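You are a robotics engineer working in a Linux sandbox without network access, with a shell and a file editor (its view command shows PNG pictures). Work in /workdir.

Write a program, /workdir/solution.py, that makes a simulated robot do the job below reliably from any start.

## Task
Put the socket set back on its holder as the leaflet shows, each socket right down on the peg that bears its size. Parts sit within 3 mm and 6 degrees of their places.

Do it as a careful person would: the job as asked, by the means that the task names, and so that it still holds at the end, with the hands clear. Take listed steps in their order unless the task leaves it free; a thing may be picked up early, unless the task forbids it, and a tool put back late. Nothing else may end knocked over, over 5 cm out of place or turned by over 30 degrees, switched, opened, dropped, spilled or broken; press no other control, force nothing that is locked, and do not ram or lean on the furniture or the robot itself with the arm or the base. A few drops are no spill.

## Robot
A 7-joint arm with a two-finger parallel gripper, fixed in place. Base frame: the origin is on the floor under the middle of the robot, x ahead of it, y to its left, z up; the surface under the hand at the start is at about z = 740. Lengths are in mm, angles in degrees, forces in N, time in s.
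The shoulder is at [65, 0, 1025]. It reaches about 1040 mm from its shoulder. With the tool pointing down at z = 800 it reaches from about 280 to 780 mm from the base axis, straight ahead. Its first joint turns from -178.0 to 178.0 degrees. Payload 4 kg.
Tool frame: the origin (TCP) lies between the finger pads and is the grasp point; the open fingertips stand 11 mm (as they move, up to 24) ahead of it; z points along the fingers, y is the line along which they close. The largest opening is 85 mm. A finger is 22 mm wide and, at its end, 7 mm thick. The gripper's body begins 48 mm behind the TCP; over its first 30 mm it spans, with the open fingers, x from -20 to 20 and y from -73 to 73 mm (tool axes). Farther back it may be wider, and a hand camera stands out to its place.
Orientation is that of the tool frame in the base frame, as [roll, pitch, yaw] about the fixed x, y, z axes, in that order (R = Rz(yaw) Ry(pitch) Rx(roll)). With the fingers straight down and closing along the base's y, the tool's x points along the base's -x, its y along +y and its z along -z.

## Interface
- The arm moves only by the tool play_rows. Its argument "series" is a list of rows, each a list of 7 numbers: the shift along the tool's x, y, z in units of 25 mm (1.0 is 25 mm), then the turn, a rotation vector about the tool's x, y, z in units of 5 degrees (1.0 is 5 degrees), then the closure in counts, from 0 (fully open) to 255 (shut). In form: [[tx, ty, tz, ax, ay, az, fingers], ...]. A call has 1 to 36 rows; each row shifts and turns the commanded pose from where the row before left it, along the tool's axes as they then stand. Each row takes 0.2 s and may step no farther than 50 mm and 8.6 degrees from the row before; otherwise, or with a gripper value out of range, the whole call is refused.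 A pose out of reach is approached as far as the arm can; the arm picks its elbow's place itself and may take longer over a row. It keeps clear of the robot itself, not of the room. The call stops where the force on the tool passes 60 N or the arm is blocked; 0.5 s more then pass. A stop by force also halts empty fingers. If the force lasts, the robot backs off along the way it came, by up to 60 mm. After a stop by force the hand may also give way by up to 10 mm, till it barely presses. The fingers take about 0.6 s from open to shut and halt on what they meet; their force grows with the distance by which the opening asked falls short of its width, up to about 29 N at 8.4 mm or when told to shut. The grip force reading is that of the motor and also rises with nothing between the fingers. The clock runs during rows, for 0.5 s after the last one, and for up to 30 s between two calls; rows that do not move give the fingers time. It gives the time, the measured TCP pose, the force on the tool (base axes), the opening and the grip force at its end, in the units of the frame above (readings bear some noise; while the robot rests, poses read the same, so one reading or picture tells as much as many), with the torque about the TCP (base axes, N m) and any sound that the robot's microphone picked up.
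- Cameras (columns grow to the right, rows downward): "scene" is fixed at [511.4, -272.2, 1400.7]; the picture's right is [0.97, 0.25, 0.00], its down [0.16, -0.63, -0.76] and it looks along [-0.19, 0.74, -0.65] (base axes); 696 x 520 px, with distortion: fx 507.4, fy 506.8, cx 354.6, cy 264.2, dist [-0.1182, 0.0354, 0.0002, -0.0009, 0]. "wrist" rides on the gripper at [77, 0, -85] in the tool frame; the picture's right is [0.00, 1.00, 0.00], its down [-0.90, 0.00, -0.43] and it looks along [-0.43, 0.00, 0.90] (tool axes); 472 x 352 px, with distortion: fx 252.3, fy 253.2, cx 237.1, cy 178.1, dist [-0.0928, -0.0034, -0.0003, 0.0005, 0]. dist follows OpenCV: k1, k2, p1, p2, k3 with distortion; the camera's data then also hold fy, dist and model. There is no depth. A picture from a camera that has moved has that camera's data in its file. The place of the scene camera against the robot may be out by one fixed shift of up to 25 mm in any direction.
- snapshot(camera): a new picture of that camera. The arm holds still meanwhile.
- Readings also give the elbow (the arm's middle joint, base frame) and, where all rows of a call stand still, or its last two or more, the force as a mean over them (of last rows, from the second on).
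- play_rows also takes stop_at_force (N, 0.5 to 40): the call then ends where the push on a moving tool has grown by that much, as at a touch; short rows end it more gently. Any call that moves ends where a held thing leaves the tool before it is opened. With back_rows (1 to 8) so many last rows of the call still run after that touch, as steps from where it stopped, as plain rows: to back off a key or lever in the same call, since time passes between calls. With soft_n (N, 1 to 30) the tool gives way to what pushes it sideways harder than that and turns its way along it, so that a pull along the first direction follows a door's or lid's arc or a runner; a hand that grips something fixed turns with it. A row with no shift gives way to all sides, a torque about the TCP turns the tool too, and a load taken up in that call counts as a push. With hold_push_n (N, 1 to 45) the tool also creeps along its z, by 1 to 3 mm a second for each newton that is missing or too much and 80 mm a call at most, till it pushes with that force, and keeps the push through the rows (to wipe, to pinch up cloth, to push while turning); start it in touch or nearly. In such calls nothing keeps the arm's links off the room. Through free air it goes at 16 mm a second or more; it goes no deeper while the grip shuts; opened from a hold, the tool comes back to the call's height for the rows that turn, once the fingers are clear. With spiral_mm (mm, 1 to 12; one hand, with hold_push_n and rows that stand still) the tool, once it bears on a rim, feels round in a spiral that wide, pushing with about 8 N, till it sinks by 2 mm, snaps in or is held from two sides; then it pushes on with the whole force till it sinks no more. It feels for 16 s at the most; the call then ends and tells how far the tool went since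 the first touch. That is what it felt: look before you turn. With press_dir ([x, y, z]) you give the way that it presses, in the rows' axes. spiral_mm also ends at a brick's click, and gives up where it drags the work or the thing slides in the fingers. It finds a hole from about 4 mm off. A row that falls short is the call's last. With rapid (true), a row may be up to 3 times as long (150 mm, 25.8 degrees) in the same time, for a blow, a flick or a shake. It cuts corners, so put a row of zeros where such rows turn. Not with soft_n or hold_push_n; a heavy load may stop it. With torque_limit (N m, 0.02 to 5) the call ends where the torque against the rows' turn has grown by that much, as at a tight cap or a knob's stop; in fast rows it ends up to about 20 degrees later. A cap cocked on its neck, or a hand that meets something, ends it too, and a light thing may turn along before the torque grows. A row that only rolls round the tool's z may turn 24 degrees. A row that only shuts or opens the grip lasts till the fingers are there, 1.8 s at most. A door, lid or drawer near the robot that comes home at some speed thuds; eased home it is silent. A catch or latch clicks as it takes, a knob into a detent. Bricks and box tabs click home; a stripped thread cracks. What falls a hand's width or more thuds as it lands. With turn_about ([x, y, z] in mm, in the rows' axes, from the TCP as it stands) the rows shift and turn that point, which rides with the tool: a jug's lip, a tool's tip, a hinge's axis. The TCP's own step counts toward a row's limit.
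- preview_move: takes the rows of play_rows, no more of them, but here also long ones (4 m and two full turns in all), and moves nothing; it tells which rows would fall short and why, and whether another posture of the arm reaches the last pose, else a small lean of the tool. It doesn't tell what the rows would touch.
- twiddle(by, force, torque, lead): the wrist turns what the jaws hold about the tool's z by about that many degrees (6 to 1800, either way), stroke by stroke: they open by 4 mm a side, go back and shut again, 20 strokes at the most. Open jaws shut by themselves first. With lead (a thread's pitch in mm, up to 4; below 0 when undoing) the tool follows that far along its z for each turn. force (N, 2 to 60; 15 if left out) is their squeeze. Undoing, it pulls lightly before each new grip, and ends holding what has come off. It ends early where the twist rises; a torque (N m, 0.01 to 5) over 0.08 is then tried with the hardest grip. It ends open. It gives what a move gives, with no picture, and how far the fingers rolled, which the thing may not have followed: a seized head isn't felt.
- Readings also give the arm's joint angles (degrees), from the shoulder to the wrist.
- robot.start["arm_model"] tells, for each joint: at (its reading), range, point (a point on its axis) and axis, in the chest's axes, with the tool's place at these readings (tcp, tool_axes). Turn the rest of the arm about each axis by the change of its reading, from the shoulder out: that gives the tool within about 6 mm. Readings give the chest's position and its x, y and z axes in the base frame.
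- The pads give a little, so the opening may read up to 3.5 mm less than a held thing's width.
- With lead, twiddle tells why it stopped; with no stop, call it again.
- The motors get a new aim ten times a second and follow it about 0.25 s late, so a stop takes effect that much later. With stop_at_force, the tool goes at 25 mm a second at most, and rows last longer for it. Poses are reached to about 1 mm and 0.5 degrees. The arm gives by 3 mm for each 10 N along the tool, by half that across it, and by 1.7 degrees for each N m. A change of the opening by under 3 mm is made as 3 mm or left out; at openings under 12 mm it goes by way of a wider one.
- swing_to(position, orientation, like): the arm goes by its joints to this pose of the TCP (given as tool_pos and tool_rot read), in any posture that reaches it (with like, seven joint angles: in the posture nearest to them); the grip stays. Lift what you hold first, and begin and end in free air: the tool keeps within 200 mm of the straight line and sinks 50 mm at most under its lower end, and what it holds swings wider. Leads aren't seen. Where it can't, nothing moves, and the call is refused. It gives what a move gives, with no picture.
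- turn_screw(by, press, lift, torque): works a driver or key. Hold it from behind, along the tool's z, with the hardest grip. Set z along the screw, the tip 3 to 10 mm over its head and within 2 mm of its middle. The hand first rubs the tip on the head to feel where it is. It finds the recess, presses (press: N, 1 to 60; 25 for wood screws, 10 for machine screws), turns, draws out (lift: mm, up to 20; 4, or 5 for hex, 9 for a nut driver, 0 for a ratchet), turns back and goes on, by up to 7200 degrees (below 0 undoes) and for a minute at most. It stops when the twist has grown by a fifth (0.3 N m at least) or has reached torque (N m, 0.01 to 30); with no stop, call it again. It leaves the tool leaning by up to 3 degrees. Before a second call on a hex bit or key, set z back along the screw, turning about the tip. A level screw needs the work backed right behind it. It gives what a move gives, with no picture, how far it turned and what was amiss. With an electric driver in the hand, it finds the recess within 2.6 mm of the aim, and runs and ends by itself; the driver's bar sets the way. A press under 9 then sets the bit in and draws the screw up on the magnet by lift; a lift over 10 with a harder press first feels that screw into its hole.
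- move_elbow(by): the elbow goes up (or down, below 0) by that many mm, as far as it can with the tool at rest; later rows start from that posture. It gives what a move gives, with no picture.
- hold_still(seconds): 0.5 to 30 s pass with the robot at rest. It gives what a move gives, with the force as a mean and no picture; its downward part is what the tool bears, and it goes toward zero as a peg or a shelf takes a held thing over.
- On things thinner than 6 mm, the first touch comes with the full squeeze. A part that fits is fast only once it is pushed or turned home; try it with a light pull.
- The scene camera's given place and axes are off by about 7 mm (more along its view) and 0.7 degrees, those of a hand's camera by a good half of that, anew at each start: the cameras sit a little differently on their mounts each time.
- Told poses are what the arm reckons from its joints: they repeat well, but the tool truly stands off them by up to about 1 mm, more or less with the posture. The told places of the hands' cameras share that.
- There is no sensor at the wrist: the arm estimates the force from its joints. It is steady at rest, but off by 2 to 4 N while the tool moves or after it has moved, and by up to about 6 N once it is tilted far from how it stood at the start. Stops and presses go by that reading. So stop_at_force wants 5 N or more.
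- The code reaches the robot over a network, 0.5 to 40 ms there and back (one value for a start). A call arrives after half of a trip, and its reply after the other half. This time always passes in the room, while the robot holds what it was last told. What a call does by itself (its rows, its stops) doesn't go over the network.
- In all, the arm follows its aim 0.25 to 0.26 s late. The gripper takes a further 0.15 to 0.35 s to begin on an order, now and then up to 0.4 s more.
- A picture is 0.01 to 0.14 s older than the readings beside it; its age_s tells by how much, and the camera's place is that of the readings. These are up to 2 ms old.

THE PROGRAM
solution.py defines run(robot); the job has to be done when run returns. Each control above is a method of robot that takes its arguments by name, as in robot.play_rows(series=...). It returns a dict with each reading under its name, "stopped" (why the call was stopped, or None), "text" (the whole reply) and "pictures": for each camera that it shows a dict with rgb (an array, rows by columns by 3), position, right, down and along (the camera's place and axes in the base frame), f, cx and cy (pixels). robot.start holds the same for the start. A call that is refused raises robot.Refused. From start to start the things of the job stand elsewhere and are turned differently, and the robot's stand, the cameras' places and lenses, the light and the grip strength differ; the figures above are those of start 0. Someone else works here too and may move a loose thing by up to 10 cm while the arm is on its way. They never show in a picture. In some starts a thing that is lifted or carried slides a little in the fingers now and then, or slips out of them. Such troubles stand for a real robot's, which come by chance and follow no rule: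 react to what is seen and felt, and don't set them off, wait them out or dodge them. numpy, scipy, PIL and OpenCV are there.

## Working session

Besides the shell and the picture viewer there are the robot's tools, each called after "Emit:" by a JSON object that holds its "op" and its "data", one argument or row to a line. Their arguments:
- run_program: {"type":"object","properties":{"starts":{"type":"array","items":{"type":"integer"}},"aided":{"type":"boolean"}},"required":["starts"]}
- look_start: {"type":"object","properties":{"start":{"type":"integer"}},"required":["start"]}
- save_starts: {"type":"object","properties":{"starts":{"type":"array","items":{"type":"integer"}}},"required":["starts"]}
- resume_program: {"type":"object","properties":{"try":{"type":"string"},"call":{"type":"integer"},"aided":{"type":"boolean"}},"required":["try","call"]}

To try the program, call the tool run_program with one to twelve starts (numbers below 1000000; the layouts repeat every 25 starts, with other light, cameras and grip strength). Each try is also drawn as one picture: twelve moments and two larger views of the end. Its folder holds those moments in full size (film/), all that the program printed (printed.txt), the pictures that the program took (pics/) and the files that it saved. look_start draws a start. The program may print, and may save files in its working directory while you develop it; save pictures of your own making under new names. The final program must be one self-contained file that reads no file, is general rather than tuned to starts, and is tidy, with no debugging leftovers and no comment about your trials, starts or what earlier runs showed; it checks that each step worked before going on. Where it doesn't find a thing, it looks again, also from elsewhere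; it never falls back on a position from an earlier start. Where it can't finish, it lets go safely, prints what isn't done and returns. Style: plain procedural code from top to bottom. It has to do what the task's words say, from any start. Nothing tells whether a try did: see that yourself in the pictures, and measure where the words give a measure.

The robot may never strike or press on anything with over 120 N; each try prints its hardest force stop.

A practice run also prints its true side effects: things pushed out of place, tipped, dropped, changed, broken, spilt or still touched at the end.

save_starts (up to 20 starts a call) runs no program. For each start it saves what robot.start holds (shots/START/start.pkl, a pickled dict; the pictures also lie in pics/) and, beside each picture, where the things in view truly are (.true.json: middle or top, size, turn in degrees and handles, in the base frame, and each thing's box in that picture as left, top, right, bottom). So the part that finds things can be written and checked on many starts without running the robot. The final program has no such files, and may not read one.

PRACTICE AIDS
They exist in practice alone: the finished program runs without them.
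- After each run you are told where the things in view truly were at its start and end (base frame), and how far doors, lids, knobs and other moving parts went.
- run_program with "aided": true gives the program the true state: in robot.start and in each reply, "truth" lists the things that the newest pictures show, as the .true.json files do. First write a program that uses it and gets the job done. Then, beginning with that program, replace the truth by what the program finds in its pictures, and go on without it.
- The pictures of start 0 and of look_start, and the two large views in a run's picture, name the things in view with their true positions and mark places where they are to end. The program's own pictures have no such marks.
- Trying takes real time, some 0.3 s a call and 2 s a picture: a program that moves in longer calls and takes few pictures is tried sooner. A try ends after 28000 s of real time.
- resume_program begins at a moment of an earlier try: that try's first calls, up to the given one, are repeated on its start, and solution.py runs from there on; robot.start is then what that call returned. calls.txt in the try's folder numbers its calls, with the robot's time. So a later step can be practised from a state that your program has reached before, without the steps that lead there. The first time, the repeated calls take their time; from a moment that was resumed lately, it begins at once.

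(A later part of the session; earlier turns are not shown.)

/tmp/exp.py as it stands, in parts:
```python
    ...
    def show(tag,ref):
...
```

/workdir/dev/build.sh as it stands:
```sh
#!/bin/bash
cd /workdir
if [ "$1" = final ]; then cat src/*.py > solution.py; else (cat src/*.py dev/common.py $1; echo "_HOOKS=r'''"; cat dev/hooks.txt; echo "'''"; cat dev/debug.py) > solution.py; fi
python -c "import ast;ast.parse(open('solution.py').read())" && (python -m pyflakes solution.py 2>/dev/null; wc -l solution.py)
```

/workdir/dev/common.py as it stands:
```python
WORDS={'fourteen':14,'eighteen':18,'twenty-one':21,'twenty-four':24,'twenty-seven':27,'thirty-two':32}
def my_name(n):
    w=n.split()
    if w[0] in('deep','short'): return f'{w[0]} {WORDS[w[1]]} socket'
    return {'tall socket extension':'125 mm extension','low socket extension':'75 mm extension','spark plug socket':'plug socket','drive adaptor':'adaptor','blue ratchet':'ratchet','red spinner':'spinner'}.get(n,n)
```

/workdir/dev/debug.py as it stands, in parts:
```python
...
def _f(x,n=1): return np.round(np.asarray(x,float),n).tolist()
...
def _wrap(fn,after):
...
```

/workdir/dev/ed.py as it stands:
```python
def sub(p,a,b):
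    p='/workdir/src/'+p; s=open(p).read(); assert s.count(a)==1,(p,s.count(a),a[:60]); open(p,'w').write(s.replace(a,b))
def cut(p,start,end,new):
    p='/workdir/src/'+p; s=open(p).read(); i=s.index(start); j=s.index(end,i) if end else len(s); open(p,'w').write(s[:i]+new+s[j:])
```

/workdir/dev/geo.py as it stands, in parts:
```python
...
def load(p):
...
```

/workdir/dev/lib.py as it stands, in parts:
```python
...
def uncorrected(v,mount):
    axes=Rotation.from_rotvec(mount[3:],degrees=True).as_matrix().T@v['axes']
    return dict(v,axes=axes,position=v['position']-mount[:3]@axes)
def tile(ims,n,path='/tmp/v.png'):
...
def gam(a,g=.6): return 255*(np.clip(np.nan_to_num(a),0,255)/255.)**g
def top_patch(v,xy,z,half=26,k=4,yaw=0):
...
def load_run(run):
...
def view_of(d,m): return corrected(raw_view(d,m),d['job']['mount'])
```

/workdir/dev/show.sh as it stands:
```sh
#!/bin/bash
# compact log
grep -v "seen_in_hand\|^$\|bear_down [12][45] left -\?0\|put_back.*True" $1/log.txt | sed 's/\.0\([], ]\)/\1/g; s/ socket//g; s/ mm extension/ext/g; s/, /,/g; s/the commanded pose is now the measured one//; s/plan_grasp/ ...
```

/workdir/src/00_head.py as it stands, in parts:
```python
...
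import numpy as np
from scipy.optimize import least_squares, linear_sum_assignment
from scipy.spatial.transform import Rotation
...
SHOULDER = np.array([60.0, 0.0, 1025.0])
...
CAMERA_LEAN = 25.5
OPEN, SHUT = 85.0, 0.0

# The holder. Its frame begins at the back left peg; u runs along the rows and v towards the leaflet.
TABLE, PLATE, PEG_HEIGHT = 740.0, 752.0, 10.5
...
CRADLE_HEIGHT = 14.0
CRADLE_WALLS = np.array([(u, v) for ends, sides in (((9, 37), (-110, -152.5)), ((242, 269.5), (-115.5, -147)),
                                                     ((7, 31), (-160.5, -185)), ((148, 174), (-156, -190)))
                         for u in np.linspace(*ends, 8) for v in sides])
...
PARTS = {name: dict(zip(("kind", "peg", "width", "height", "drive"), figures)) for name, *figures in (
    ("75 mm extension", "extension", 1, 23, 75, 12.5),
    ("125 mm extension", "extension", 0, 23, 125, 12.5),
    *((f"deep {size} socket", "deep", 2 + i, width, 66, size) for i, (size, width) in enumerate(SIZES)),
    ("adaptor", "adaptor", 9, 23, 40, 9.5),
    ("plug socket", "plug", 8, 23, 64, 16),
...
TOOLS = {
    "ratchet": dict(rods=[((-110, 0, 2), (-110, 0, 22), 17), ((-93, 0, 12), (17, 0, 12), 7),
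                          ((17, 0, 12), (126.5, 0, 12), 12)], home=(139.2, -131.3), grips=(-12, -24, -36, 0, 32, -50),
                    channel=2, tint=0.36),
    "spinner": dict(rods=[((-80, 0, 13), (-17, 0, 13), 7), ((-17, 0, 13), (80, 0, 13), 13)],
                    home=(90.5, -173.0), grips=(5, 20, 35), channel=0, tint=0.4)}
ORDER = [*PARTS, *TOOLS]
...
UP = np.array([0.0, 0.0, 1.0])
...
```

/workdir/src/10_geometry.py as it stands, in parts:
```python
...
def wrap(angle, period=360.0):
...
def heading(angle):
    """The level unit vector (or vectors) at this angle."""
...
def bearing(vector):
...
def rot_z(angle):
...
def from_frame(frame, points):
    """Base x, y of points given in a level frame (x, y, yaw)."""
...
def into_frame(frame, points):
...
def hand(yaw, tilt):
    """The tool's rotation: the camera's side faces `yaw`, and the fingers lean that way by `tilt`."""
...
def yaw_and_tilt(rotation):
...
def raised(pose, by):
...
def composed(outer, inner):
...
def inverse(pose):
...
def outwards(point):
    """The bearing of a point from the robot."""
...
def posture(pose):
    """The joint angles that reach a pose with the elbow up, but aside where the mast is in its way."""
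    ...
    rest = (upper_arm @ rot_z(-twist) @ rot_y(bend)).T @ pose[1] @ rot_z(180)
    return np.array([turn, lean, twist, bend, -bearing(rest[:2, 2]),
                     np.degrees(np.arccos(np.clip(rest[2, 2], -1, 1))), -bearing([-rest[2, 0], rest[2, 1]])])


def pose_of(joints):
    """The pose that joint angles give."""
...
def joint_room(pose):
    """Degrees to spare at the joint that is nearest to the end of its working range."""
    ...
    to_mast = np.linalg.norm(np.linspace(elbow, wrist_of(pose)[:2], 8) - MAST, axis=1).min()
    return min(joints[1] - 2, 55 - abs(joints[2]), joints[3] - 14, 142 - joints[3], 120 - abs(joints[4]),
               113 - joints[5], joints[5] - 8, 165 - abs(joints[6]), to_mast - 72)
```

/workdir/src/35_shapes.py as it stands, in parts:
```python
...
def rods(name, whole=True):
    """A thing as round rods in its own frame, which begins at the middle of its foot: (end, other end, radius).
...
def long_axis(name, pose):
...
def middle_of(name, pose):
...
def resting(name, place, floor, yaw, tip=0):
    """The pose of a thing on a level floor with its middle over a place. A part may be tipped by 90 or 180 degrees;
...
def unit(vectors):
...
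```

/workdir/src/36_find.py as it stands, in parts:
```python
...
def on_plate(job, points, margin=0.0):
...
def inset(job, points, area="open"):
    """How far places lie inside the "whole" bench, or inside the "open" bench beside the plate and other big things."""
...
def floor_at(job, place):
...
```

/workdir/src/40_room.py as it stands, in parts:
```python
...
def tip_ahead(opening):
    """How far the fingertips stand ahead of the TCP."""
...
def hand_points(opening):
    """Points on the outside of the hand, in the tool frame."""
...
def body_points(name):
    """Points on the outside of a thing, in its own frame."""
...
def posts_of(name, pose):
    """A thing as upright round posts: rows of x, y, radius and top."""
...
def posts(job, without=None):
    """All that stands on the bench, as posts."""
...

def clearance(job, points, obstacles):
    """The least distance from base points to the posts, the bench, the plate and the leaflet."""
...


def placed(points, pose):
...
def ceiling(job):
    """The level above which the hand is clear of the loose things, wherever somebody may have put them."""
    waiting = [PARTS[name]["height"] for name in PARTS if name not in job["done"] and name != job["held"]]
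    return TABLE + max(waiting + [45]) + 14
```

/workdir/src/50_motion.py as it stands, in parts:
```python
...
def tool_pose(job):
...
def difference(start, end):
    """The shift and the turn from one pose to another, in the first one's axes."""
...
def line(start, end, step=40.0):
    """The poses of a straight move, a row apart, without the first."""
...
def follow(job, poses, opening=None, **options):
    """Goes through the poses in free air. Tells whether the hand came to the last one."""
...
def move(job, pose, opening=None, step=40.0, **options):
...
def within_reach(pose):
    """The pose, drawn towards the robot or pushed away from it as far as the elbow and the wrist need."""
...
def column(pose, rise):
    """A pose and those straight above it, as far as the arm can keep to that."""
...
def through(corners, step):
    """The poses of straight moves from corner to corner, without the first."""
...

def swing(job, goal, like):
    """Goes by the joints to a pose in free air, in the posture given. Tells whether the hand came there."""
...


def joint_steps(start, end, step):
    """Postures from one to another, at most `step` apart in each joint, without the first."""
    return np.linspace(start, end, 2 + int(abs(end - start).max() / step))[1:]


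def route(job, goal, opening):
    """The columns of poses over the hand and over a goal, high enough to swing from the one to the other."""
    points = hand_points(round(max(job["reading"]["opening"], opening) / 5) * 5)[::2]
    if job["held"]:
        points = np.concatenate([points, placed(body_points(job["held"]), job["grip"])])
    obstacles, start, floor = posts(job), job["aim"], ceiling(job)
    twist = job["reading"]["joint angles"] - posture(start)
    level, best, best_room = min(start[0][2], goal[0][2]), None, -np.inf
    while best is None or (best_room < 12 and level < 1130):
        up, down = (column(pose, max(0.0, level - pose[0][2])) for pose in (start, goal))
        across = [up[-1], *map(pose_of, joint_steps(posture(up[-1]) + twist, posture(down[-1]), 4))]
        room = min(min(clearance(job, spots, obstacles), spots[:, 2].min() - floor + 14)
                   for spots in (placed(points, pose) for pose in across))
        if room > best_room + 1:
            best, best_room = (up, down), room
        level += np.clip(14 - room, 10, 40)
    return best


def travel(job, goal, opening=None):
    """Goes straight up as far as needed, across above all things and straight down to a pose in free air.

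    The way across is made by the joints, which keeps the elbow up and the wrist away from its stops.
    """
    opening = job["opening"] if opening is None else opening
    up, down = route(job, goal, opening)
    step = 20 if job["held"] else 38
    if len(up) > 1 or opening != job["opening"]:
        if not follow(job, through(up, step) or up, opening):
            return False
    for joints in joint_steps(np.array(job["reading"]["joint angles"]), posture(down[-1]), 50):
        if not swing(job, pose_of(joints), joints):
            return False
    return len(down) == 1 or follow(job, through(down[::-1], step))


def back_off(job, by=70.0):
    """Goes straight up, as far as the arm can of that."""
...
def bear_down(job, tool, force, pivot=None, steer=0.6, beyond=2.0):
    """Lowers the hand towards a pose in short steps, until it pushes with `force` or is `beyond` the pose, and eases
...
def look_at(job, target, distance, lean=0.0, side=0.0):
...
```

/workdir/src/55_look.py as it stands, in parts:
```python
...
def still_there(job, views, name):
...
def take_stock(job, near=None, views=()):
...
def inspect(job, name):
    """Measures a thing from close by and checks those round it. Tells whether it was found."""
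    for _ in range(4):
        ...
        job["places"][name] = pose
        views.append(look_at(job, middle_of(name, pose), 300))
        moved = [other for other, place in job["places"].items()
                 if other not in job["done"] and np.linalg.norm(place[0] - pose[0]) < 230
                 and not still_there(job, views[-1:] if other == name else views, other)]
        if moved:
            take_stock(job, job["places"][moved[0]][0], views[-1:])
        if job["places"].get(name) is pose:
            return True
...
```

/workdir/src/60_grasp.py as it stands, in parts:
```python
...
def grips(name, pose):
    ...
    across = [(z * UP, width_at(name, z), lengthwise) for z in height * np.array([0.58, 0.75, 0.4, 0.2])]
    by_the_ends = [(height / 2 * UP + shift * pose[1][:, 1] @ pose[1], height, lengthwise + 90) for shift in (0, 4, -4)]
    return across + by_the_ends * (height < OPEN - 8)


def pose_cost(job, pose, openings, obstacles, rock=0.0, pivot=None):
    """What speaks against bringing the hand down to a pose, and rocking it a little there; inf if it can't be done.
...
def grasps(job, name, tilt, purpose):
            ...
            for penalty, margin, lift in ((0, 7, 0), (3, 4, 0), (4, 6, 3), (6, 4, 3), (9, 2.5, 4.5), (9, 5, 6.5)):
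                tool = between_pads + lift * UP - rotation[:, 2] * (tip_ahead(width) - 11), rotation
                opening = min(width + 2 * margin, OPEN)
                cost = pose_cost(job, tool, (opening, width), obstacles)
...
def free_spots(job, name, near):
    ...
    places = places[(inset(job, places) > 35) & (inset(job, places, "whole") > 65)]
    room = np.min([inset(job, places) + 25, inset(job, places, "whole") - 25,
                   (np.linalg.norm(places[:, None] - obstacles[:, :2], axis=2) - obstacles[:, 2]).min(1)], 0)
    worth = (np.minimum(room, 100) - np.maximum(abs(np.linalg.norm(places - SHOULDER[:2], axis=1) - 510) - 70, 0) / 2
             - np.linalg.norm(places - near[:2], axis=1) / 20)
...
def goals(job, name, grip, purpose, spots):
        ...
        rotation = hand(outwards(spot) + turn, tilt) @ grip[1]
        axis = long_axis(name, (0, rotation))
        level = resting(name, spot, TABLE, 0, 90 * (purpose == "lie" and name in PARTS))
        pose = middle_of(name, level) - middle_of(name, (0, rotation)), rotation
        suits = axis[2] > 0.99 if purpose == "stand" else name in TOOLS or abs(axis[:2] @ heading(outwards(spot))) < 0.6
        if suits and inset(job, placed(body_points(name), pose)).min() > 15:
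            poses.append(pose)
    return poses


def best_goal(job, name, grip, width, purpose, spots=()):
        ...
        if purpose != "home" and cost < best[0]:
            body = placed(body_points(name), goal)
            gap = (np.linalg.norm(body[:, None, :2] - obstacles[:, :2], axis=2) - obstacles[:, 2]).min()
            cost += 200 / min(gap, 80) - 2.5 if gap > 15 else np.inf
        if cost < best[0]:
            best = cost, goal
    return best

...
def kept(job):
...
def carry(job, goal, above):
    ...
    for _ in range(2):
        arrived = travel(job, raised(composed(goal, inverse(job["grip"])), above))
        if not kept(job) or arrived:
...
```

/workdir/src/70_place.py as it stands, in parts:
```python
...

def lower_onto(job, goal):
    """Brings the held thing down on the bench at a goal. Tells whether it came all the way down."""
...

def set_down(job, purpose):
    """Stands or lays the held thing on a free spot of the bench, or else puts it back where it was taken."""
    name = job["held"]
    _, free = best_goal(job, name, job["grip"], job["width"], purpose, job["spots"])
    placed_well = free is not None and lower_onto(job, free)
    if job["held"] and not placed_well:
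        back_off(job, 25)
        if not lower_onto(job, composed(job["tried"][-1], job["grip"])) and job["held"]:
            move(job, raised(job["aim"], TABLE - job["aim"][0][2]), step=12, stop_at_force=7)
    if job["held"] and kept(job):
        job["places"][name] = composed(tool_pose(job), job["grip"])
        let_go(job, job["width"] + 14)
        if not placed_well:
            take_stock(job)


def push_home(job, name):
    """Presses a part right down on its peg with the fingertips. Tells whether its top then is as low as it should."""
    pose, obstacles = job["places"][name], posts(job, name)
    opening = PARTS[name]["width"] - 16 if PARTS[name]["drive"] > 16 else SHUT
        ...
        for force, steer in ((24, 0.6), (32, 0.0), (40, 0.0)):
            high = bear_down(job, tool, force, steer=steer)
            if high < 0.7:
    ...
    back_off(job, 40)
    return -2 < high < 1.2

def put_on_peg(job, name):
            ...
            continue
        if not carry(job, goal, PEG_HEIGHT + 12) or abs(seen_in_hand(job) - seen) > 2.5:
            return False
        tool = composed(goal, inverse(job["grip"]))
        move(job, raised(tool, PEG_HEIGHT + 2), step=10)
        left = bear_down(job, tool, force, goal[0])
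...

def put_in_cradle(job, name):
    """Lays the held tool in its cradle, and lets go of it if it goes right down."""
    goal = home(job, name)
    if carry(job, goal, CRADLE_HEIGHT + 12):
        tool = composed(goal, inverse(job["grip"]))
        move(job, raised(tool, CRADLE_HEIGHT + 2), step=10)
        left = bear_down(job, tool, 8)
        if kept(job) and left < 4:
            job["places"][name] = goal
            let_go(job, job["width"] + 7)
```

```bash
cd /workdir && cat /tmp/q.py | head -60; python - <<'E'
exec(open('dev/lib.py').read())
d=load_run('022_start7'); m=[m for m in d['meta'] if m['call']<=1202][-1]
job=dict(d['job'],places=m['places'],done=m['done'],held=None,tried=[])
n='short 14 socket'; p=job['places'][n]; print(into_frame(job['holder'],middle_of(n,p)),middle_of(n,p),bearing(long_axis(n,p))-job['holder'][2])
for tilt in (0,10,-10,20,-20,28,-28,35,-35,42,55):
    g=grasps(job,n,tilt,'lie'); print(tilt,len(g),[(round(c,1),w,o) for c,t,w,o in g[:4]])
obs=posts(job,n)
for point,width,yaws in grips(n,p):
  for yaw in yaws:
    out=[]
    for tilt in (0,10,20,28,35,42,-10,-20,-28,-35):
        R=hand(yaw,tilt); best=-99
        for lift in(0,3,4.5,6.5):
            tool=placed(point,p)+lift*UP-R[:,2]*(tip_ahead(width)-11),R
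            best=max(best,clearance(job,placed(hand_points(round(width+5)),tool),obs))
        out.append(f"{best:.1f}/{joint_room(tool):.0f}")
    print(point,width,round(yaw),*out)
E
```

```text
exec(open('dev/lib.py').read())
J=pickle.load(open('cache/jobs.pkl','rb'))
for s in map(int,sys.argv[1:]):
  job=J[s]; job['held']=None
  for n in ORDER:
    out=[]; t=time.time()
    for k in range(5):
      ps=purposes(n,job['places'][n]); 
      if k==0 and n in PARTS and s==7: ps=('lie',)+ps
      for purpose in ps:
        p=plan_grasp(job,n,purpose)
        if p: break
      else: out.append('NONE'); break
      grip=composed(inverse(p[0]),job['places'][n]); c,g=best_goal(job,n,grip,p[1],purpose,free_spots(job,n)); T=composed(g,inverse(grip))
      out.append(f"{purpose} {yaw_and_tilt(p[0][1])[1]:.0f}>{yaw_and_tilt(T[1])[1]:.0f} w{p[1]} {pose_cost(job,p[0],p[1:],posts(job,n)):.0f}/{c:.0f}"+(f" {into_frame(job['holder'],g[0]).round()}" if purpose!='home' else '')); job['places'][n]=g
      if purpose=='home': break
    job['places'][n]=home(job,n)
    if len(out)>1 or out[0]=='NONE': print(s,n,out,f'{time.time()-t:.0f}s')
[161.49 -21.93] [444.89 500.76 763.  ] 9.164436548767554
0 0 []
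10 0 []
-10 0 []
20 0 []
-20 0 []
28 0 []
-28 0 []
35 0 []
-35 0 []
42 0 []
55 0 []
[ 0.    0.   22.04] 22.0 -36 -13.0/47 -14.7/47 -14.5/46 -14.7/44 -14.6/41 -14.6/36 -13.3/46 -13.7/43 -17.0/41 -20.7/37
[ 0.    0.   22.04] 22.0 144 -13.0/47 -13.3/46 -13.7/43 -14.1/41 -14.0/37 -14.0/32 -14.7/47 -14.5/46 -14.7/44 -14.6/41
[ 0.   0.  28.5] 22.0 -36 -13.0/47 -12.2/47 -14.7/46 -14.1/44 -14.3/41 -14.5/37 -13.0/46 -14.0/43 -20.5/40 -21.0/36
[ 0.   0.  28.5] 22.0 144 -13.0/47 -13.0/46 -14.0/43 -13.9/40 -15.2/36 -16.6/31 -12.2/47 -14.7/46 -14.1/44 -14.3/41
[ 0.   0.  15.2] 22.0 -36 -14.7/47 -14.6/47 -14.4/46 -14.5/44 -14.7/40 -14.0/35 -14.6/46 -14.7/44 -14.7/41 -21.5/37
[ 0.   0.  15.2] 22.0 144 -14.7/47 -14.6/46 -14.7/44 -14.7/41 -14.0/37 -14.9/32 -14.6/47 -14.4/46 -14.5/44 -14.7/40
[0.  0.  7.6] 22.0 -36 -13.5/47 -13.9/47 -14.6/45 -14.5/43 -14.7/40 -14.7/35 -14.4/46 -14.5/44 -14.7/42 -18.5/38
[0.  0.  7.6] 22.0 144 -13.5/47 -14.4/46 -14.5/44 -14.7/42 -14.3/38 -14.7/33 -13.9/47 -14.6/45 -14.5/43 -14.7/40
[ 0.  0. 19.] 38 54 -14.4/47 -12.6/33 -10.2/14 -10.3/-2 -10.2/-50 -10.0/-56 -14.6/27 -15.1/-14 -15.0/-14 -15.1/-14
[ 0.  0. 19.] 38 234 -14.4/-13 -14.6/-13 -15.1/-14 -15.0/-14 -15.1/-14 -15.1/-18 -12.6/-13 -10.2/-11 -10.3/-3 -10.2/-50
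[ 0.  4. 19.] 38 54 -14.5/46 -14.6/34 -13.9/14 -13.9/-2 -13.8/-50 -13.6/-55 -15.1/25 -15.1/-14 -15.0/-14 -15.1/-14
[ 0.  4. 19.] 38 234 -14.5/-13 -15.1/-13 -15.1/-14 -15.0/-14 -15.1/-14 -15.1/-18 -14.6/-13 -13.9/-11 -13.9/-4 -13.8/-50
[-0. -4. 19.] 38 54 -13.2/49 -9.0/32 -7.5/13 -8.0/-3 -8.2/-51 -8.3/-56 -14.3/29 -14.5/-14 -15.0/-14 -15.0/-14
[-0. -4. 19.] 38 234 -13.2/-13 -14.3/-13 -14.5/-14 -15.0/-14 -15.0/-14 -15.0/-18 -9.0/-13 -7.5/-11 -8.0/-3 -8.2/-51
```

```bash
cd /workdir && python - <<'E'
import pickle,glob
s=pickle.load(open(sorted(glob.glob('shots/*/start.pkl'))[0],'rb'))
am=s['arm_model']
print([ (j['range']) for j in am['joints']] if 'joints' in am else am)
E
grep -h "seen_in_hand" runs/022_*/log.txt | awk '$3>1.6 || $3<-1.5' | cut -c1-120; ls runs; grep -n "Refus\|refus" runs/022_start0/calls.txt | head -5
```

```text
{'at': [86.86, 20.69, -1.74, 82.88, 0.59, 76.43, 91.44], 'range': [[-175.0, 175.0], [-126.0, 126.0], [-175.0, 175.0], [2.0, 145.0], [-175.0, 175.0], [-117.0, 117.0], [-175.0, 175.0]], 'point': [[60.0, 0.0, -128.4], [65.4, -0.3, 0.0], [75.8, 73.6, 196.8], [73.5, 147.9, 393.7], [72.0, 350.7, 344.9], [74.2, 453.6, 320.1], [73.9, 453.6, 152.6]], 'axis': [[0.0, 0.0, 1.0], [-0.9985, 0.0548, 0.0], [-0.0194, -0.3527, -0.9355], [-0.9996, 0.0264, 0.0107], [-0.0231, -0.9718, 0.2345], [-0.9997, 0.024, 0.0008], [0.0008, -0.0001, 1.0]], 'slides': [False, False, False, False, False, False, False], 'tcp': [73.8, 453.7, 10.6], 'tool_axes': [[-1.0, -0.0011, 0.0008], [-0.0011, 1.0, 0.0001], [-0.0008, 0.0001, -1.0]]}
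[645|830] seen_in_hand -2.8 true-est [0.4, 1.1, 0.0] yaw -1 tilt 0
[81|156] seen_in_hand 1.7 true-est [0.3, -0.9, 0.5] yaw 6 tilt 0
[1173|1782] seen_in_hand 1.7 true-est [0.2, -0.8, -0.0] yaw -1 tilt 1
[777|1161] seen_in_hand 3.1 true-est [-0.6, -0.1, -5.4] yaw 1 tilt 0
[867|1290] seen_in_hand 3.8 true-est [-0.7, -1.5, -7.6] yaw 4 tilt 0
[86|166] seen_in_hand 8.7 true-est [0.5, 0.0, -23.3] yaw -0 tilt 1
[175|299] seen_in_hand 4.4 true-est [-0.8, -0.7, -6.6] yaw -1 tilt 0
[1447|2070] seen_in_hand 2.3 true-est [0.1, -0.3, -3.1] yaw -0 tilt 0
003_start3
004_start3
005_start3
006_start3
007_start3
008_start3
009_start21
010_start22
011_start0
011_start11
011_start12
011_start13
011_start15
011_start2
011_start24
011_start5
012_start1
012_start10
012_start14
012_start16
012_start17
012_start18
012_start3
012_start4
012_start6
012_start7
012_start8
012_start9
013_start1
013_start3
013_start5
014_start11
014_start13
014_start2
014_start6
014_start7
014_start8
015_start8
016_start8
017_start3
017_start5
018_start3
019_start3
019_start5
020_start5
021_start3
022_start0
022_start1
022_start4
022_start6
022_start7
022_start8
023_start0
```

```bash
cd /workdir && cp -r src /tmp/src_022 && python - <<'E'
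exec(open('dev/ed.py').read())
# posture: the wrist may also bend the other way
sub('10_geometry.py','''    return np.array([turn, lean, twist, bend, -bearing(rest[:2, 2]),
                     np.degrees(np.arccos(np.clip(rest[2, 2], -1, 1))), -bearing([-rest[2, 0], rest[2, 1]])])
''','''    roll, nod = -bearing(rest[:2, 2]), np.degrees(np.arccos(np.clip(rest[2, 2], -1, 1)))
    if abs(roll) > 115 or nod < 6:
        roll = wrap(roll, 180) * (nod > 0.5)
    rest = rot_z(roll) @ rest
    return np.array([turn, lean, twist, bend, roll, bearing(rest[[2, 0], 2]), wrap(180 - bearing(rest[1, 1::-1]))])
''')
sub('10_geometry.py','''    return min(joints[1] - 2, 55 - abs(joints[2]), joints[3] - 14, 142 - joints[3], 120 - abs(joints[4]),
               113 - joints[5], joints[5] - 8, 165 - abs(joints[6]), to_mast - 72)
''','''    return min(joints[1] - 2, 55 - abs(joints[2]), joints[3] - 14, 142 - joints[3], 113 - joints[5], joints[5] + 80,
               165 - abs(joints[6]), to_mast - 85)
''')
sub('00_head.py','home=(139.2, -131.3)','home=(139.8, -131.3)')
E
python - <<'E'
exec(open('dev/lib.py').read())
rng=np.random.default_rng(0); worst=0
for i in range(3000):
    j=rng.uniform([-60,10,0,30,-110,-80,-160],[85,70,0,130,110,110,160]); 
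    if i%5==0: j[5]=rng.uniform(-7,7)
    p=pose_of(j); q=posture(p); p2=pose_of(q); s,t=difference(p,p2); worst=max(worst,np.linalg.norm(t),np.linalg.norm(s)/5)
print(worst)
print(posture((np.array([500,300,780.]),hand(34,45))),posture((np.array([500,300,780.]),hand(34,0))),posture((np.array([500,300,780.]),hand(124,45))))
E
```

```text
180.00000000000003
[  34.49   46.8    -0.    131.96   -0.5   -43.76 -179.98] [ 34.29  47.25   0.    87.47  -0.    45.27 179.71] [ 11.91  60.29   0.    78.03 -44.41  69.44 -41.16]
```

```bash
cd /workdir && rm -f /tmp/v.png; python - <<'E'
exec(open('dev/lib.py').read())
out=[]
for run in ('023_start0',):
    d=load_run(run); job=d['job']; H=job['holder']; vs=[view_of(d,m) for m in d['meta']]
def patch(v,u0,v0,z,half=24,k=7):
    im=gam(top_patch(v,from_frame(H,[u0,v0]),z,half,k,H[2])).astype(np.uint8).copy()
    for t in range(-20,21,10):
        p=int((t+half)*k); cv2.line(im,(p,0),(p,8),(255,0,0),1); cv2.line(im,(0,p),(8,p),(255,0,0),1)
    c=into_frame(H,v['position']); cv2.putText(im,f"{c[0]:.0f},{c[1]:.0f},{v['position'][2]:.0f} z{z}",(12,24),0,.5,(255,255,255),1)
    return im
out=[patch(vs[1],20,-173,766),patch(vs[3],160,-173,766)]
d=load_run('022_start0'); H=d['job']['holder']; vs=[view_of(d,m) for m in d['meta'][-10:-6]]
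out+=[patch(vs[0],20,-173,766),patch(vs[2],160,-173,766)]
tile(out,4)
E
```

```text
(no output)
```

View /tmp/v.png

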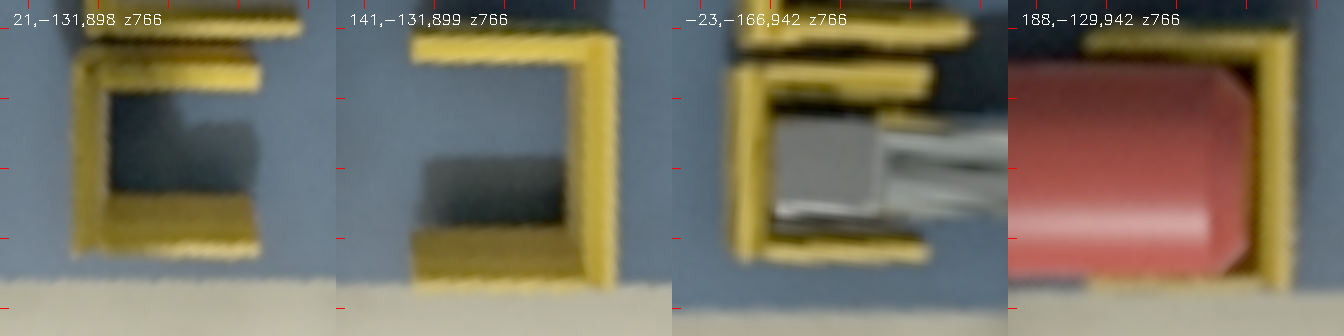

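```bash
cd /workdir && python - <<'E'
exec(open('dev/ed.py').read())
sub('10_geometry.py','wrap(180 - bearing(rest[1, 1::-1]))','-bearing(rest[1, 1::-1])')
sub('10_geometry.py','''    if abs(roll) > 115 or nod < 6:
        roll = wrap(roll, 180) * (nod > 0.5)
''','''    if abs(roll) > 115 or nod < 6:
        roll = wrap(roll, 180)
''')
sub('00_head.py','home=(90.5, -173.0)','home=(91.5, -172.0)')
sub('00_head.py','((7, 31), (-160.5, -185)), ((148, 174), (-156, -190)))','((8, 32), (-160, -184)), ((148, 174), (-156, -188.5)))')

# swing with a fallback, travel for the empty hand, haul for a held thing
cut('50_motion.py','def swing(job, goal, like):','def back_off(','''def joint_steps(start, end, step):
    """Postures from one to another, at most `step` apart in each joint, without the first."""
    return np.linspace(start, end, 2 + int(abs(end - start).max() / step))[1:]


def joints_now(job):
    return np.array(job["reading"]["joint angles"], float)


def swing(job, goal, like):
    """Goes by the joints to a pose in free air, in the posture given, or by rows where the robot's own body is in
    the way of that. Tells whether the hand came there."""
    try:
        job["reading"] = job["robot"].swing_to(
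            position=goal[0].tolist(), like=like.tolist(),
            orientation=Rotation.from_matrix(goal[1]).as_euler("xyz", degrees=True).tolist())
    except job["robot"].Refused:
        return follow(job, through([job["aim"], *map(pose_of, joint_steps(joints_now(job), like, 6)[:-1]), goal], 30))
    job["aim"] = tool_pose(job) if job["reading"]["stopped"] else goal
    return not job["reading"]["stopped"]


def route(job, goal, opening):
    """The columns of poses over the hand and over a goal, high enough to swing from the one to the other."""
    points = hand_points(round(max(job["reading"]["opening"], opening) / 5) * 5)[::2]
    obstacles, start, floor = posts(job), job["aim"], ceiling(job)
    twist = joints_now(job) - posture(start)
    level, best, best_room = min(start[0][2], goal[0][2]), None, -np.inf
    while best is None or (best_room < 12 and level < 1130):
        up, down = (column(pose, max(0.0, level - pose[0][2])) for pose in (start, goal))
        across = [up[-1], *map(pose_of, joint_steps(posture(up[-1]) + twist, posture(down[-1]), 4))]
        room = min(min(clearance(job, spots, obstacles), spots[:, 2].min() - floor + 14)
                   for spots in (placed(points, pose) for pose in across))
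        if room > best_room + 1:
            best, best_room = (up, down), room
        level += np.clip(14 - room, 10, 40)
    return best


def travel(job, goal, opening):
    """Takes the empty hand straight up as far as needed, across above all things and straight down to a pose.

    The way across is made by the joints, which keeps the elbow up and the wrist away from its stops.
    """
    up, down = route(job, goal, opening)
    if (len(up) > 1 or opening != job["opening"]) and not follow(job, through(up, 38) or up, opening):
        return False
    if not all(swing(job, pose_of(joints), joints) for joints in joint_steps(joints_now(job), posture(down[-1]), 50)):
        return False
    return len(down) == 1 or follow(job, through(down[::-1], 38))


def clear_level(job, pose, points, obstacles):
    """The lowest level of the TCP at which points that ride with the tool pass clear over the place of a pose."""
    rise = TABLE + CARRY_HEIGHT - placed(points, pose)[:, 2].min()
    for _ in range(30):
        gap = clearance(job, placed(points, within_reach(raised(pose, rise))), obstacles)
        if gap > 14:
            break
        rise += max(6, 15 - gap)
    return pose[0][2] + rise


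def way_round(job, goal):
    """Poses that take the held thing from above where it is to above a goal, round the tall things and clear over
    the low ones, and a posture near each."""
    start, obstacles = job["aim"], posts(job)
    points = np.concatenate([hand_points(round(job["width"]))[::2], placed(body_points(job["held"]), job["grip"])])
    sweep = [start, *map(pose_of, joint_steps(joints_now(job), posture(goal), 10))]
    postures = np.linspace(joints_now(job), posture(goal), 3 + len(through(sweep, 22)))
    direct = [start, *map(pose_of, postures[1:-1]), goal]
    aside = np.sin(np.linspace(0, np.pi, len(direct)))[:, None] * unit(np.cross(UP, goal[0] - start[0]))
    ways = []
    for bulge in (0, 45, -45, 90, -90, 150, -150):
        way = [(position + bulge * shift, rotation) for (position, rotation), shift in zip(direct, aside)]
        levels = maximum_filter1d([clear_level(job, pose, points, obstacles) for pose in way], 5)
        way = [within_reach(raised(pose, max(0, level - pose[0][2]) if pose is way[0] else level - pose[0][2]))
               for pose, level in zip(way, levels)]
        places = np.array([pose[0] for pose in way])
        risky = min(map(joint_room, way)) < -2 or inset(job, places, "whole").min() < 30
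        ways.append((levels.mean() + levels.max() / 4 + abs(bulge) / 15 + 200 * (risky and bulge != 0), way))
    return min(ways, key=lambda way: way[0])[1], postures


def haul(job, goal):
    """Carries the held thing steadily to a pose of the tool. Tells whether it came there.

    A hand that leans far goes by its joints, since rows would wind up its wrist.
    """
    way, postures = way_round(job, goal)
    up, down = (column(pose, max(0.0, above[0][2] - pose[0][2])) for pose, above in ((job["aim"], way[0]),
                                                                                     (goal, way[-1])))
    if min(-pose[1][2, 2] for pose in way) > 0.93:
        return follow(job, through(up + way[1:-1] + down[::-1], 24))
    stops = list(zip(way[1:-1] + down[-1:], postures[1:]))[::-3][::-1]
    return (follow(job, through(up, 24)) and all(swing(job, *stop) for stop in stops)
            and follow(job, through(down[::-1], 24)))


''')
sub('00_head.py','from scipy.optimize','from scipy.ndimage import maximum_filter1d\nfrom scipy.optimize')
sub('00_head.py','OPEN, SHUT = 85.0, 0.0\n','OPEN, SHUT = 85.0, 0.0\nCARRY_HEIGHT = 45.0  # the least room under a thing that is carried over the bench\n')
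sub('40_room.py',' if name not in job["done"] and name != job["held"]]',' if name not in job["done"]]')
sub('60_grasp.py','arrived = travel(job, raised(composed(goal, inverse(job["grip"])), above))','arrived = haul(job, raised(composed(goal, inverse(job["grip"])), above))')

# more grips by the ends
sub('60_grasp.py','''    by_the_ends = [(height / 2 * UP + shift * pose[1][:, 1] @ pose[1], height, lengthwise + 90) for shift in (0, 4, -4)]
''','''    aside = unit(np.cross(UP, pose[1][:, 2])) @ pose[1] * (rods(name)[-1][2] + 4)
    by_the_ends = [(height / 2 * UP + share * aside, height, lengthwise + 90) for share in (0, 0.5, -0.5, 1, -1)]
''')

# setting down
cut('70_place.py','def lower_onto(','def push_home(','''def set_down(job, purpose):
    """Stands or lays the held thing on a free spot of the bench, or else puts it back where it was taken."""
    name = job["held"]
    places = best_goal(job, name, job["grip"], job["width"], purpose, job["spots"])[1], composed(job["tried"][-1], job["grip"])
    goal = next((place for place in places if place is not None and job["held"] and carry(job, place, 30)), None)
    if not job["held"]:
        return
    tool = raised(job["aim"], TABLE - job["aim"][0][2]) if goal is None else composed(goal, inverse(job["grip"]))
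    move(job, raised(tool, 5), step=5, stop_at_force=7)
    bear_down(job, tool, 5, beyond=12)
    if kept(job):
        let_go(job, job["width"] + 14)
        if goal is None:
            take_stock(job, tool[0])
        else:
            job["places"][name] = goal


''')
cut('70_place.py','def put_in_cradle(',None,'''def put_in_cradle(job, name):
    """Lays the held tool in its cradle, feeling a little to and fro where an end catches, and lets go once it is down."""
    goal = home(job, name)
    if not carry(job, goal, CRADLE_HEIGHT + 16):
        return
    for shift in (0, 1.3, -1.3, 2.6, -2.6):
        tool = composed((goal[0] + shift * long_axis(name, goal), goal[1]), inverse(job["grip"]))
        move(job, raised(tool, CRADLE_HEIGHT + 2), step=8)
        left = bear_down(job, tool, 8)
        if not kept(job):
            return
        if left < 3:
            job["places"][name] = goal
            let_go(job, job["width"] + 7)
            return
''')
sub('70_place.py','PEG_HEIGHT + 12)','PEG_HEIGHT + 20)')
sub('70_place.py','move(job, raised(tool, PEG_HEIGHT + 2), step=10)','move(job, raised(tool, PEG_HEIGHT + 2), step=6)')
sub('70_place.py','bear_down(job, tool, force, steer=steer)','bear_down(job, tool, force, steer=steer, beyond=4)')
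sub('70_place.py','return -2 < high < 1.2','return -3.5 < high < 1.2')

# a look along the way
sub('55_look.py','''        views.append(look_at(job, middle_of(name, pose), 300))
        moved = [other for other, place in job["places"].items()
                 if other not in job["done"] and np.linalg.norm(place[0] - pose[0]) < 230
                 and not still_there(job, views[-1:] if other == name else views, other)]
        if moved:
            take_stock(job, job["places"][moved[0]][0], views[-1:])
''','''        aims = (pose[0] + 2 * home(job, name)[0]) / 3, middle_of(name, pose)
        wide = [look_at(job, aim, 300) for aim in aims]
        moved = [other for other, place in job["places"].items()
                 if other not in job["done"] and np.linalg.norm(place[0] - aims, axis=1).min() < 220
                 and not still_there(job, wide if other == name else wide + views, other)]
        if moved:
            take_stock(job, job["places"][moved[0]][0], wide)
''')
sub('55_look.py','"""Measures a thing from close by and checks those round it. Tells whether it was found."""','"""Measures a thing from close by and checks those round it and along its way. Tells whether it was found."""')
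E
python - <<'E'
exec(open('dev/lib.py').read())
rng=np.random.default_rng(0); worst=0
for i in range(3000):
    j=rng.uniform([-60,10,0,30,-110,-80,-160],[85,70,0,130,110,110,160]); 
    if i%5==0: j[5]=rng.uniform(-7,7)
    p=pose_of(j); q=posture(p); p2=pose_of(q); s,t=difference(p,p2); worst=max(worst,np.linalg.norm(t),np.linalg.norm(s)/5)
print(worst)
print(posture((np.array([500,300,780.]),hand(34,45))),posture((np.array([500,300,780.]),hand(34,0))),posture((np.array([500,300,780.]),hand(124,45))))
E
```

```text
1.1425385788607957e-13
[ 34.49  46.8   -0.   131.96  -0.5  -43.76   0.02] [34.29 47.25  0.   87.47 -0.   45.27 -0.29] [ 11.91  60.29   0.    78.03 -44.41  69.44 138.84]
```

```bash
cd /workdir && python - <<'E'
exec(open('dev/ed.py').read())
sub('50_motion.py','''        way = [within_reach(raised(pose, max(0, level - pose[0][2]) if pose is way[0] else level - pose[0][2]))
               for pose, level in zip(way, levels)]
''','''        way = [within_reach(raised(pose, level - pose[0][2])) for pose, level in zip(way, levels)]
''')
sub('60_grasp.py','''        suits = axis[2] > 0.99 if purpose == "stand" else name in TOOLS or abs(axis[:2] @ heading(outwards(spot))) < 0.6
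        if suits and inset(job, placed(body_points(name), pose)).min() > 15:
            poses.append(pose)
    return poses
''','''        if (purpose == "lie" or rotation[2, 2] > 0.99) and inset(job, placed(body_points(name), pose)).min() > 15:
            poses.append(pose)
    return poses


def righting_cost(job, name, pose, obstacles):
    """What speaks against taking a lying part with the fingers leaning towards its foot, as standing it up needs."""
    point, width, (to_top, to_foot) = grips(name, pose)[0]
    return min(pose_cost(job, pinch(placed(point, pose) + 10 * UP, rotation, width), (width + 14,), obstacles)
               for rotation in (hand(to_foot, 42), hand(to_top, -42)))
''')
sub('60_grasp.py','''        axis = long_axis(name, (0, rotation))
''','')
sub('60_grasp.py','''            cost += 200 / min(gap, 80) - 2.5 if gap > 15 else np.inf
''','''            cost += 200 / min(gap, 80) - 2.5 if gap > 15 else np.inf
        if purpose == "lie" and name in PARTS and cost < best[0]:
            cost += righting_cost(job, name, goal, obstacles) / 2
''')
sub('60_grasp.py','''                tool = between_pads + lift * UP - rotation[:, 2] * (tip_ahead(width) - 11), rotation
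''','''                tool = pinch(between_pads + lift * UP, rotation, width)
''')
sub('60_grasp.py','''def pose_cost(''','''def pinch(point, rotation, width):
    """The pose of the tool that has a point well between the ends of the pads, when these are `width` apart."""
    return point - rotation[:, 2] * (tip_ahead(width) - 11), rotation


def pose_cost(''')
E
cat > dev/mc.py <<'E'
exec(open('dev/lib.py').read())
J=pickle.load(open('cache/jobs.pkl','rb'))
def penetrates(job,n,pose,obs,floor):
    me=np.array(posts_of(n,pose)); 
    # footprint: sample the section as small discs
    pts=[];
    for a,b,r in rods(n):
        A,B=placed(a,pose),placed(b,pose); side=unit(np.cross(UP,B-A))
        for s in np.linspace(0,1,2+int(np.linalg.norm(B-A)/4)):
            for t in (-1,-.5,0,.5,1): pts.append(np.r_[(A+s*(B-A)+t*r*side)[:2],(A+s*(B-A))[2]-r*np.sqrt(1-t*t)])
    pts=np.array(pts); d=np.hypot(pts[:,:1]-obs[:,0],pts[:,1:2]-obs[:,1])-obs[:,2]
    if ((d<0)&(pts[:,2:]<obs[:,3]-.5)).any(): return True
    if floor==TABLE and (on_plate(job,pts)&(pts[:,2]<PLATE)).any(): return True
    u,v=into_frame(job['leaflet'][0],pts).T
    return ((v>-2)&(abs(u)<210)).any()
def drop(job,n,rng):
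    obs=posts(job,n); obs[:16,2]=7.0
    a,b=job['places'][n][0][:2],home(job,n)[0][:2]
    for _ in range(200):
        p=a+(b-a)*np.clip(rng.uniform(-.15,1.15),0,1)+rng.normal(0,25,2); yaw=rng.uniform(0,360); tip=90*(n in PARTS)
        mk=lambda p,yaw: (resting(n,p,float(floor_at(job,p)),yaw,tip),float(floor_at(job,p)))
        bad=lambda p,yaw: penetrates(job,n,mk(p,yaw)[0],obs,mk(p,yaw)[1])
        if bad(p,yaw): continue
        if n in PARTS:
            d=heading(yaw+90); far=rng.exponential(70); hit=False
            for _ in range(int(far/2)):
                q=p+2*d
                if floor_at(job,p)==PLATE and floor_at(job,q)==TABLE: q=q+d*(PARTS[n]['width']/2+25)
                if bad(q,yaw) or (floor_at(job,p)==TABLE and floor_at(job,q)==PLATE): hit=True; break
                p=q
            if hit and rng.random()<.6:
                for _ in range(40):
                    q=p+d*rng.uniform(0,1.2)+heading(yaw)*rng.normal(0,.3); y=yaw+rng.normal(0,3)
                    if not bad(q,y) and floor_at(job,q)==floor_at(job,p): p,yaw=q,y
        if inset(job,p[None],'whole')[0]>5: return mk(p,yaw)[0]
def chain(job,n):
    out=[]
    for k in range(5):
        for purpose in purposes(n,job['places'][n]):
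            p=plan_grasp(job,n,purpose)
            if p: break
        else: return out+['NONE']
        job['tried'].append(p[0]); grip=composed(inverse(p[0]),job['places'][n]); job['held']=n
        c,g=best_goal(job,n,grip,p[1],purpose,free_spots(job,n,job['places'][n][0])); T=composed(g,inverse(grip)); job['held']=None
        out.append(f"{purpose} {yaw_and_tilt(p[0][1])[1]:.0f}>{yaw_and_tilt(T[1])[1]:.0f} w{p[1]}"); job['places'][n]=g
        if purpose=='home': return out
    return out+['LOOP']
def scenario(seed):
    rng=np.random.default_rng(seed); s=list(J)[rng.integers(len(J))]; k=rng.integers(17); n=ORDER[k]
    job=dict(J[s],held=None,tried=[],places=dict(J[s]['places']),done=set(ORDER[:k]))
    for o in ORDER[:k]: job['places'][o]=home(job,o)
    job['places'][n]=drop(job,n,rng)
    return s,n,job
if __name__=='__main__':
  seeds=range(int(sys.argv[1]),int(sys.argv[2])) if len(sys.argv)==3 else map(int,sys.argv[1].split(','))
  for seed in seeds:
    s,n,job=scenario(seed); p=job['places'][n]
    if p is None: continue
    t=time.time(); m=middle_of(n,p); d=f"{seed} L{s} {n} uv {into_frame(job['holder'],m).round()} z{m[2]:.0f} yaw {wrap(bearing(long_axis(n,p))-job['holder'][2]):.0f} r{np.linalg.norm(m[:2]-SHOULDER[:2]):.0f} b{outwards(m):.0f}"
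    print(d,chain(job,n),f'{time.time()-t:.0f}s',flush=True)
E
export OMP_NUM_THREADS=1 OPENBLAS_NUM_THREADS=1; (timeout 550 python dev/mc.py 0 100 > /tmp/mc0.txt 2>&1 &) ; timeout 550 python dev/mc.py 100 200 > /tmp/mc1.txt 2>&1; wc -l /tmp/mc?.txt; cat /tmp/mc?.txt | grep "NONE\|LOOP\|Error" | cut -c1-170; head -12 /tmp/mc0.txt | cut -c1-170
```

```text
  41 /tmp/mc0.txt
  44 /tmp/mc1.txt
  85 total
23 L1 short 18 socket uv [141. -27.] z765 yaw -27 r591 b60 ['NONE'] 12s
27 L1 short 18 socket uv [114. -54.] z765 yaw 153 r574 b63 ['NONE'] 14s
38 L4 adaptor uv [12. 47.] z752 yaw -177 r718 b60 ['NONE'] 5s
115 L10 short 18 socket uv [166. -25.] z765 yaw 45 r624 b47 ['NONE'] 10s
119 L8 ratchet uv [ 219. -212.] z752 yaw -6 r393 b56 ['NONE'] 6s
0 L17 short 14 socket uv [390. -41.] z751 yaw -94 r639 b27 ['lie 0>0 w22.0', 'stand -28>62 w22.0', 'home 0>-0 w22.0'] 27s
1 L8 adaptor uv [ 63. -91.] z764 yaw 157 r557 b69 ['lie 0>0 w40', 'stand 55>-35 w23.0', 'home 0>-0 w23.0'] 30s
2 L17 deep 21 socket uv [242.  15.] z767 yaw -164 r665 b41 ['stand 35>-55 w30.0', 'home 0>-0 w30.0'] 6s
3 L16 125 mm extension uv [ -64. -180.] z750 yaw -37 r471 b42 ['stand 28>-64 w16', 'home 0>0 w16'] 3s
4 L14 ratchet uv [  86. -181.] z764 yaw 45 r368 b18 ['home 0>0 w14'] 3s
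5 L14 short 24 socket uv [227. -60.] z769 yaw -113 r471 b-3 ['lie 0>0 w34.0', 'stand 55>-35 w34.0', 'home 5>5 w34.0'] 21s
6 L8 plug socket uv [-116. -113.] z752 yaw -72 r635 b85 ['stand -28>62 w23.0', 'home 0>-0 w23.0'] 11s
7 L18 short 14 socket uv [  51. -149.] z763 yaw 124 r535 b78 ['lie -10>-0 w38', 'stand -28>62 w22.0', 'home 5>5 w22.0'] 33s
8 L14 deep 24 socket uv [190. -20.] z769 yaw 26 r511 b1 ['lie 0>-0 w66', 'stand -20>70 w34.0', 'home 0>0 w34.0'] 22s
9 L8 short 27 socket uv [ 451. -115.] z759 yaw -57 r508 b27 ['stand -28>62 w38.0', 'home 5>5 w38.0'] 6s
10 L16 ratchet uv [ 184. -221.] z752 yaw 173 r317 b12 ['home 0>0 w14'] 2s
11 L3 deep 14 socket uv [473. -16.] z751 yaw -164 r583 b-28 ['stand -28>62 w22.0', 'home 0>-0 w22.0'] 5s
```

```bash
cd /workdir && cat > /tmp/w.py <<'E'
exec(open('dev/lib.py').read())
J=pickle.load(open('cache/jobs.pkl','rb'))
for s in map(int,sys.argv[1:]):
  job=dict(J[s],held=None,tried=[],done=set()); out=[]
  for n in ORDER:
    p=plan_grasp(job,n,'home')
    if p:
        grip=composed(inverse(p[0]),job['places'].pop(n)); job.update(held=n,grip=grip,width=p[1],aim=p[0],reading={'joint angles':posture(p[0])})
        c,g=best_goal(job,n,grip,p[1],'home'); T=raised(composed(g,inverse(grip)),30)
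        t=time.time(); way,post=way_round(job,T); t=time.time()-t
        low=[placed(body_points(n),composed(w,grip))[:,2].min()-TABLE for w in way]
        pl=np.mean([on_plate(job,w[0]) for w in way])
        out.append(f"{n[:8]} n{len(way)} h{np.mean(low):.0f}/{max(low):.0f} pl{pl:.1f} {t:.1f}s")
    job['held']=None; job['places'][n]=home(job,n); job['done'].add(n)
  print(s,' | '.join(out))
E
python /tmp/w.py 8 1
```

```text
8 75 mm ex n30 h47/53 pl0.6 0.1s | 125 mm e n15 h50/55 pl0.1 0.1s | deep 14  n19 h45/45 pl0.2 0.1s | deep 18  n17 h55/87 pl0.8 0.2s | deep 21  n19 h52/87 pl0.8 0.1s | deep 24  n25 h70/98 pl0.2 0.3s | deep 27  n27 h51/87 pl0.9 0.3s | deep 32  n27 h53/87 pl0.2 0.1s | adaptor n10 h45/45 pl0.3 0.1s | plug soc n23 h45/45 pl0.1 0.1s | short 14 n23 h45/45 pl0.7 0.2s | short 18 n17 h47/57 pl0.8 0.1s | short 21 n29 h47/63 pl0.9 0.2s | short 24 n23 h67/75 pl0.6 0.3s | short 27 n15 h47/57 pl0.3 0.1s | short 32 n29 h55/68 pl0.7 0.3s | ratchet n9 h45/45 pl0.7 0.1s | spinner n39 h46/51 pl0.2 0.3s
1 75 mm ex n35 h47/53 pl0.5 0.2s | 125 mm e n12 h45/45 pl0.5 0.1s | deep 14  n31 h48/53 pl0.7 0.2s | deep 18  n25 h52/87 pl0.8 0.2s | deep 21  n17 h52/87 pl0.8 0.1s | deep 24  n25 h52/91 pl0.7 0.2s | deep 27  n17 h58/91 pl0.1 0.2s | deep 32  n20 h51/87 pl0.7 0.1s | adaptor n31 h49/81 pl0.6 0.2s | plug soc n15 h45/46 pl0.1 0.1s | short 14 n23 h48/53 pl0.7 0.2s | short 18 n27 h46/57 pl0.9 0.2s | short 21 n25 h47/63 pl0.8 0.2s | short 24 n25 h55/68 pl0.6 0.3s | short 27 n21 h47/57 pl0.3 0.1s | short 32 n32 h52/68 pl0.6 0.3s | ratchet n9 h45/45 pl0.8 0.1s | spinner n39 h47/51 pl0.3 0.3s
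```

```bash
cd /workdir && python - <<'E'
exec(open('dev/ed.py').read())
cut('50_motion.py','def way_round(','def haul(','''def way_round(job, goal):
    """Poses that take the held thing from above where it is to above a goal, well round the tall things and clear
    over the low ones, and a posture near each."""
    start, obstacles = job["aim"], posts(job)
    tall = obstacles[obstacles[:, 3] > TABLE + 37]
    points = np.concatenate([hand_points(round(job["width"]))[::2], placed(body_points(job["held"]), job["grip"])])
    sweep = [start, *map(pose_of, joint_steps(joints_now(job), posture(goal), 10))]
    postures = np.linspace(joints_now(job), posture(goal), 3 + len(through(sweep, 22)))
    direct = [start, *map(pose_of, postures[1:-1]), goal]
    aside = np.sin(np.linspace(0, np.pi, len(direct)))[:, None] ** 0.7 * unit(np.cross(UP, goal[0] - start[0]))
    ways = []
    for bulge in (0, 40, -40, 80, -80, 120, -120, 170, -170):
        way = [(position + bulge * shift, rotation) for (position, rotation), shift in zip(direct, aside)]
        levels = maximum_filter1d([clear_level(job, pose, points, obstacles) for pose in way], 5)
        way = [within_reach(raised(pose, level - pose[0][2])) for pose, level in zip(way, levels)]
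        places = np.array([pose[0][:2] for pose in way])
        crowding = np.clip(80 - room_at(places, tall), 0, None) + 12 * on_plate(job, places)
        risky = min(map(joint_room, way)) < -2 or inset(job, places, "whole").min() < 50
        cost = levels.mean() + levels.max() / 4 + crowding.mean() / 2 + abs(bulge) / 15
        ways.append((cost + 200 * (risky and bulge != 0), way))
    return min(ways, key=lambda way: way[0])[1], postures


''')
sub('50_motion.py','np.sin(np.linspace(0, np.pi, len(direct)))[:, None] ** 0.7','(1 - np.linspace(-1, 1, len(direct))[:, None] ** 2)')
sub('40_room.py','''def clearance(''','''def room_at(places, obstacles):
    """For each place, the distance to the nearest of the posts, as seen from above."""
    apart = np.linalg.norm(places[:, None, :2] - obstacles[:, :2], axis=2) - obstacles[:, 2]
    return apart.min(1, initial=1000.0)


def clearance(''')
sub('60_grasp.py','''    room = np.min([inset(job, places) + 25, inset(job, places, "whole") - 25,
                   (np.linalg.norm(places[:, None] - obstacles[:, :2], axis=2) - obstacles[:, 2]).min(1)], 0)
''','''    room = np.min([inset(job, places) + 25, inset(job, places, "whole") - 25, room_at(places, obstacles)], 0)
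''')
sub('60_grasp.py','''            body = placed(body_points(name), goal)
            gap = (np.linalg.norm(body[:, None, :2] - obstacles[:, :2], axis=2) - obstacles[:, 2]).min()
''','''            gap = room_at(placed(body_points(name), goal), obstacles).min()
''')
s=open('dev/hooks.txt').read()
s+='''_wrap('haul',lambda j,a,k,r:None if r else f"HAUL FAILED goal {_f(posture(a[0]),0)} q {_f(j['reading']['joint angles'],0)}")
_wrap('let_go',lambda j,a,k,r:None if abs(j['reading']['joint angles'][2])<15 else f"TWIST q {_f(j['reading']['joint angles'],0)}")
'''
open('dev/hooks.txt','w').write(s)
E
python /tmp/w.py 8; dev/build.sh
cat > dev/brief.sh <<'E'
#!/bin/bash
for r in "$@"; do echo "--- $r"; dev/show.sh runs/$r 175 | grep -v "take True\|push_home.*True\|plan home tilt [0-9]\+ \|axis 0/90\|^[^ ]* measure \(ratchet\|spinner\)\|take_stock done\|bear_down 15 left -\?[01]\|bear_down 24 left -\?[01]\|bear_down [58] left -\?0"; done
E
chmod +x dev/brief.sh
```

```text
8 75 mm ex n30 h57/86 pl0.6 0.2s | 125 mm e n15 h50/55 pl0.1 0.1s | deep 14  n19 h45/45 pl0.2 0.1s | deep 18  n17 h55/87 pl0.8 0.2s | deep 21  n19 h52/87 pl0.3 0.1s | deep 24  n25 h61/87 pl0.7 0.3s | deep 27  n27 h51/87 pl0.9 0.3s | deep 32  n27 h53/87 pl0.2 0.2s | adaptor n10 h45/45 pl0.2 0.2s | plug soc n23 h47/51 pl0.1 0.2s | short 14 n23 h45/45 pl0.7 0.2s | short 18 n17 h47/57 pl0.8 0.2s | short 21 n29 h47/63 pl0.9 0.3s | short 24 n23 h50/69 pl0.6 0.4s | short 27 n15 h47/57 pl0.3 0.1s | short 32 n29 h49/64 pl0.3 0.4s | ratchet n9 h45/45 pl0.7 0.1s | spinner n39 h46/51 pl0.2 0.3s
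1868 solution.py
```

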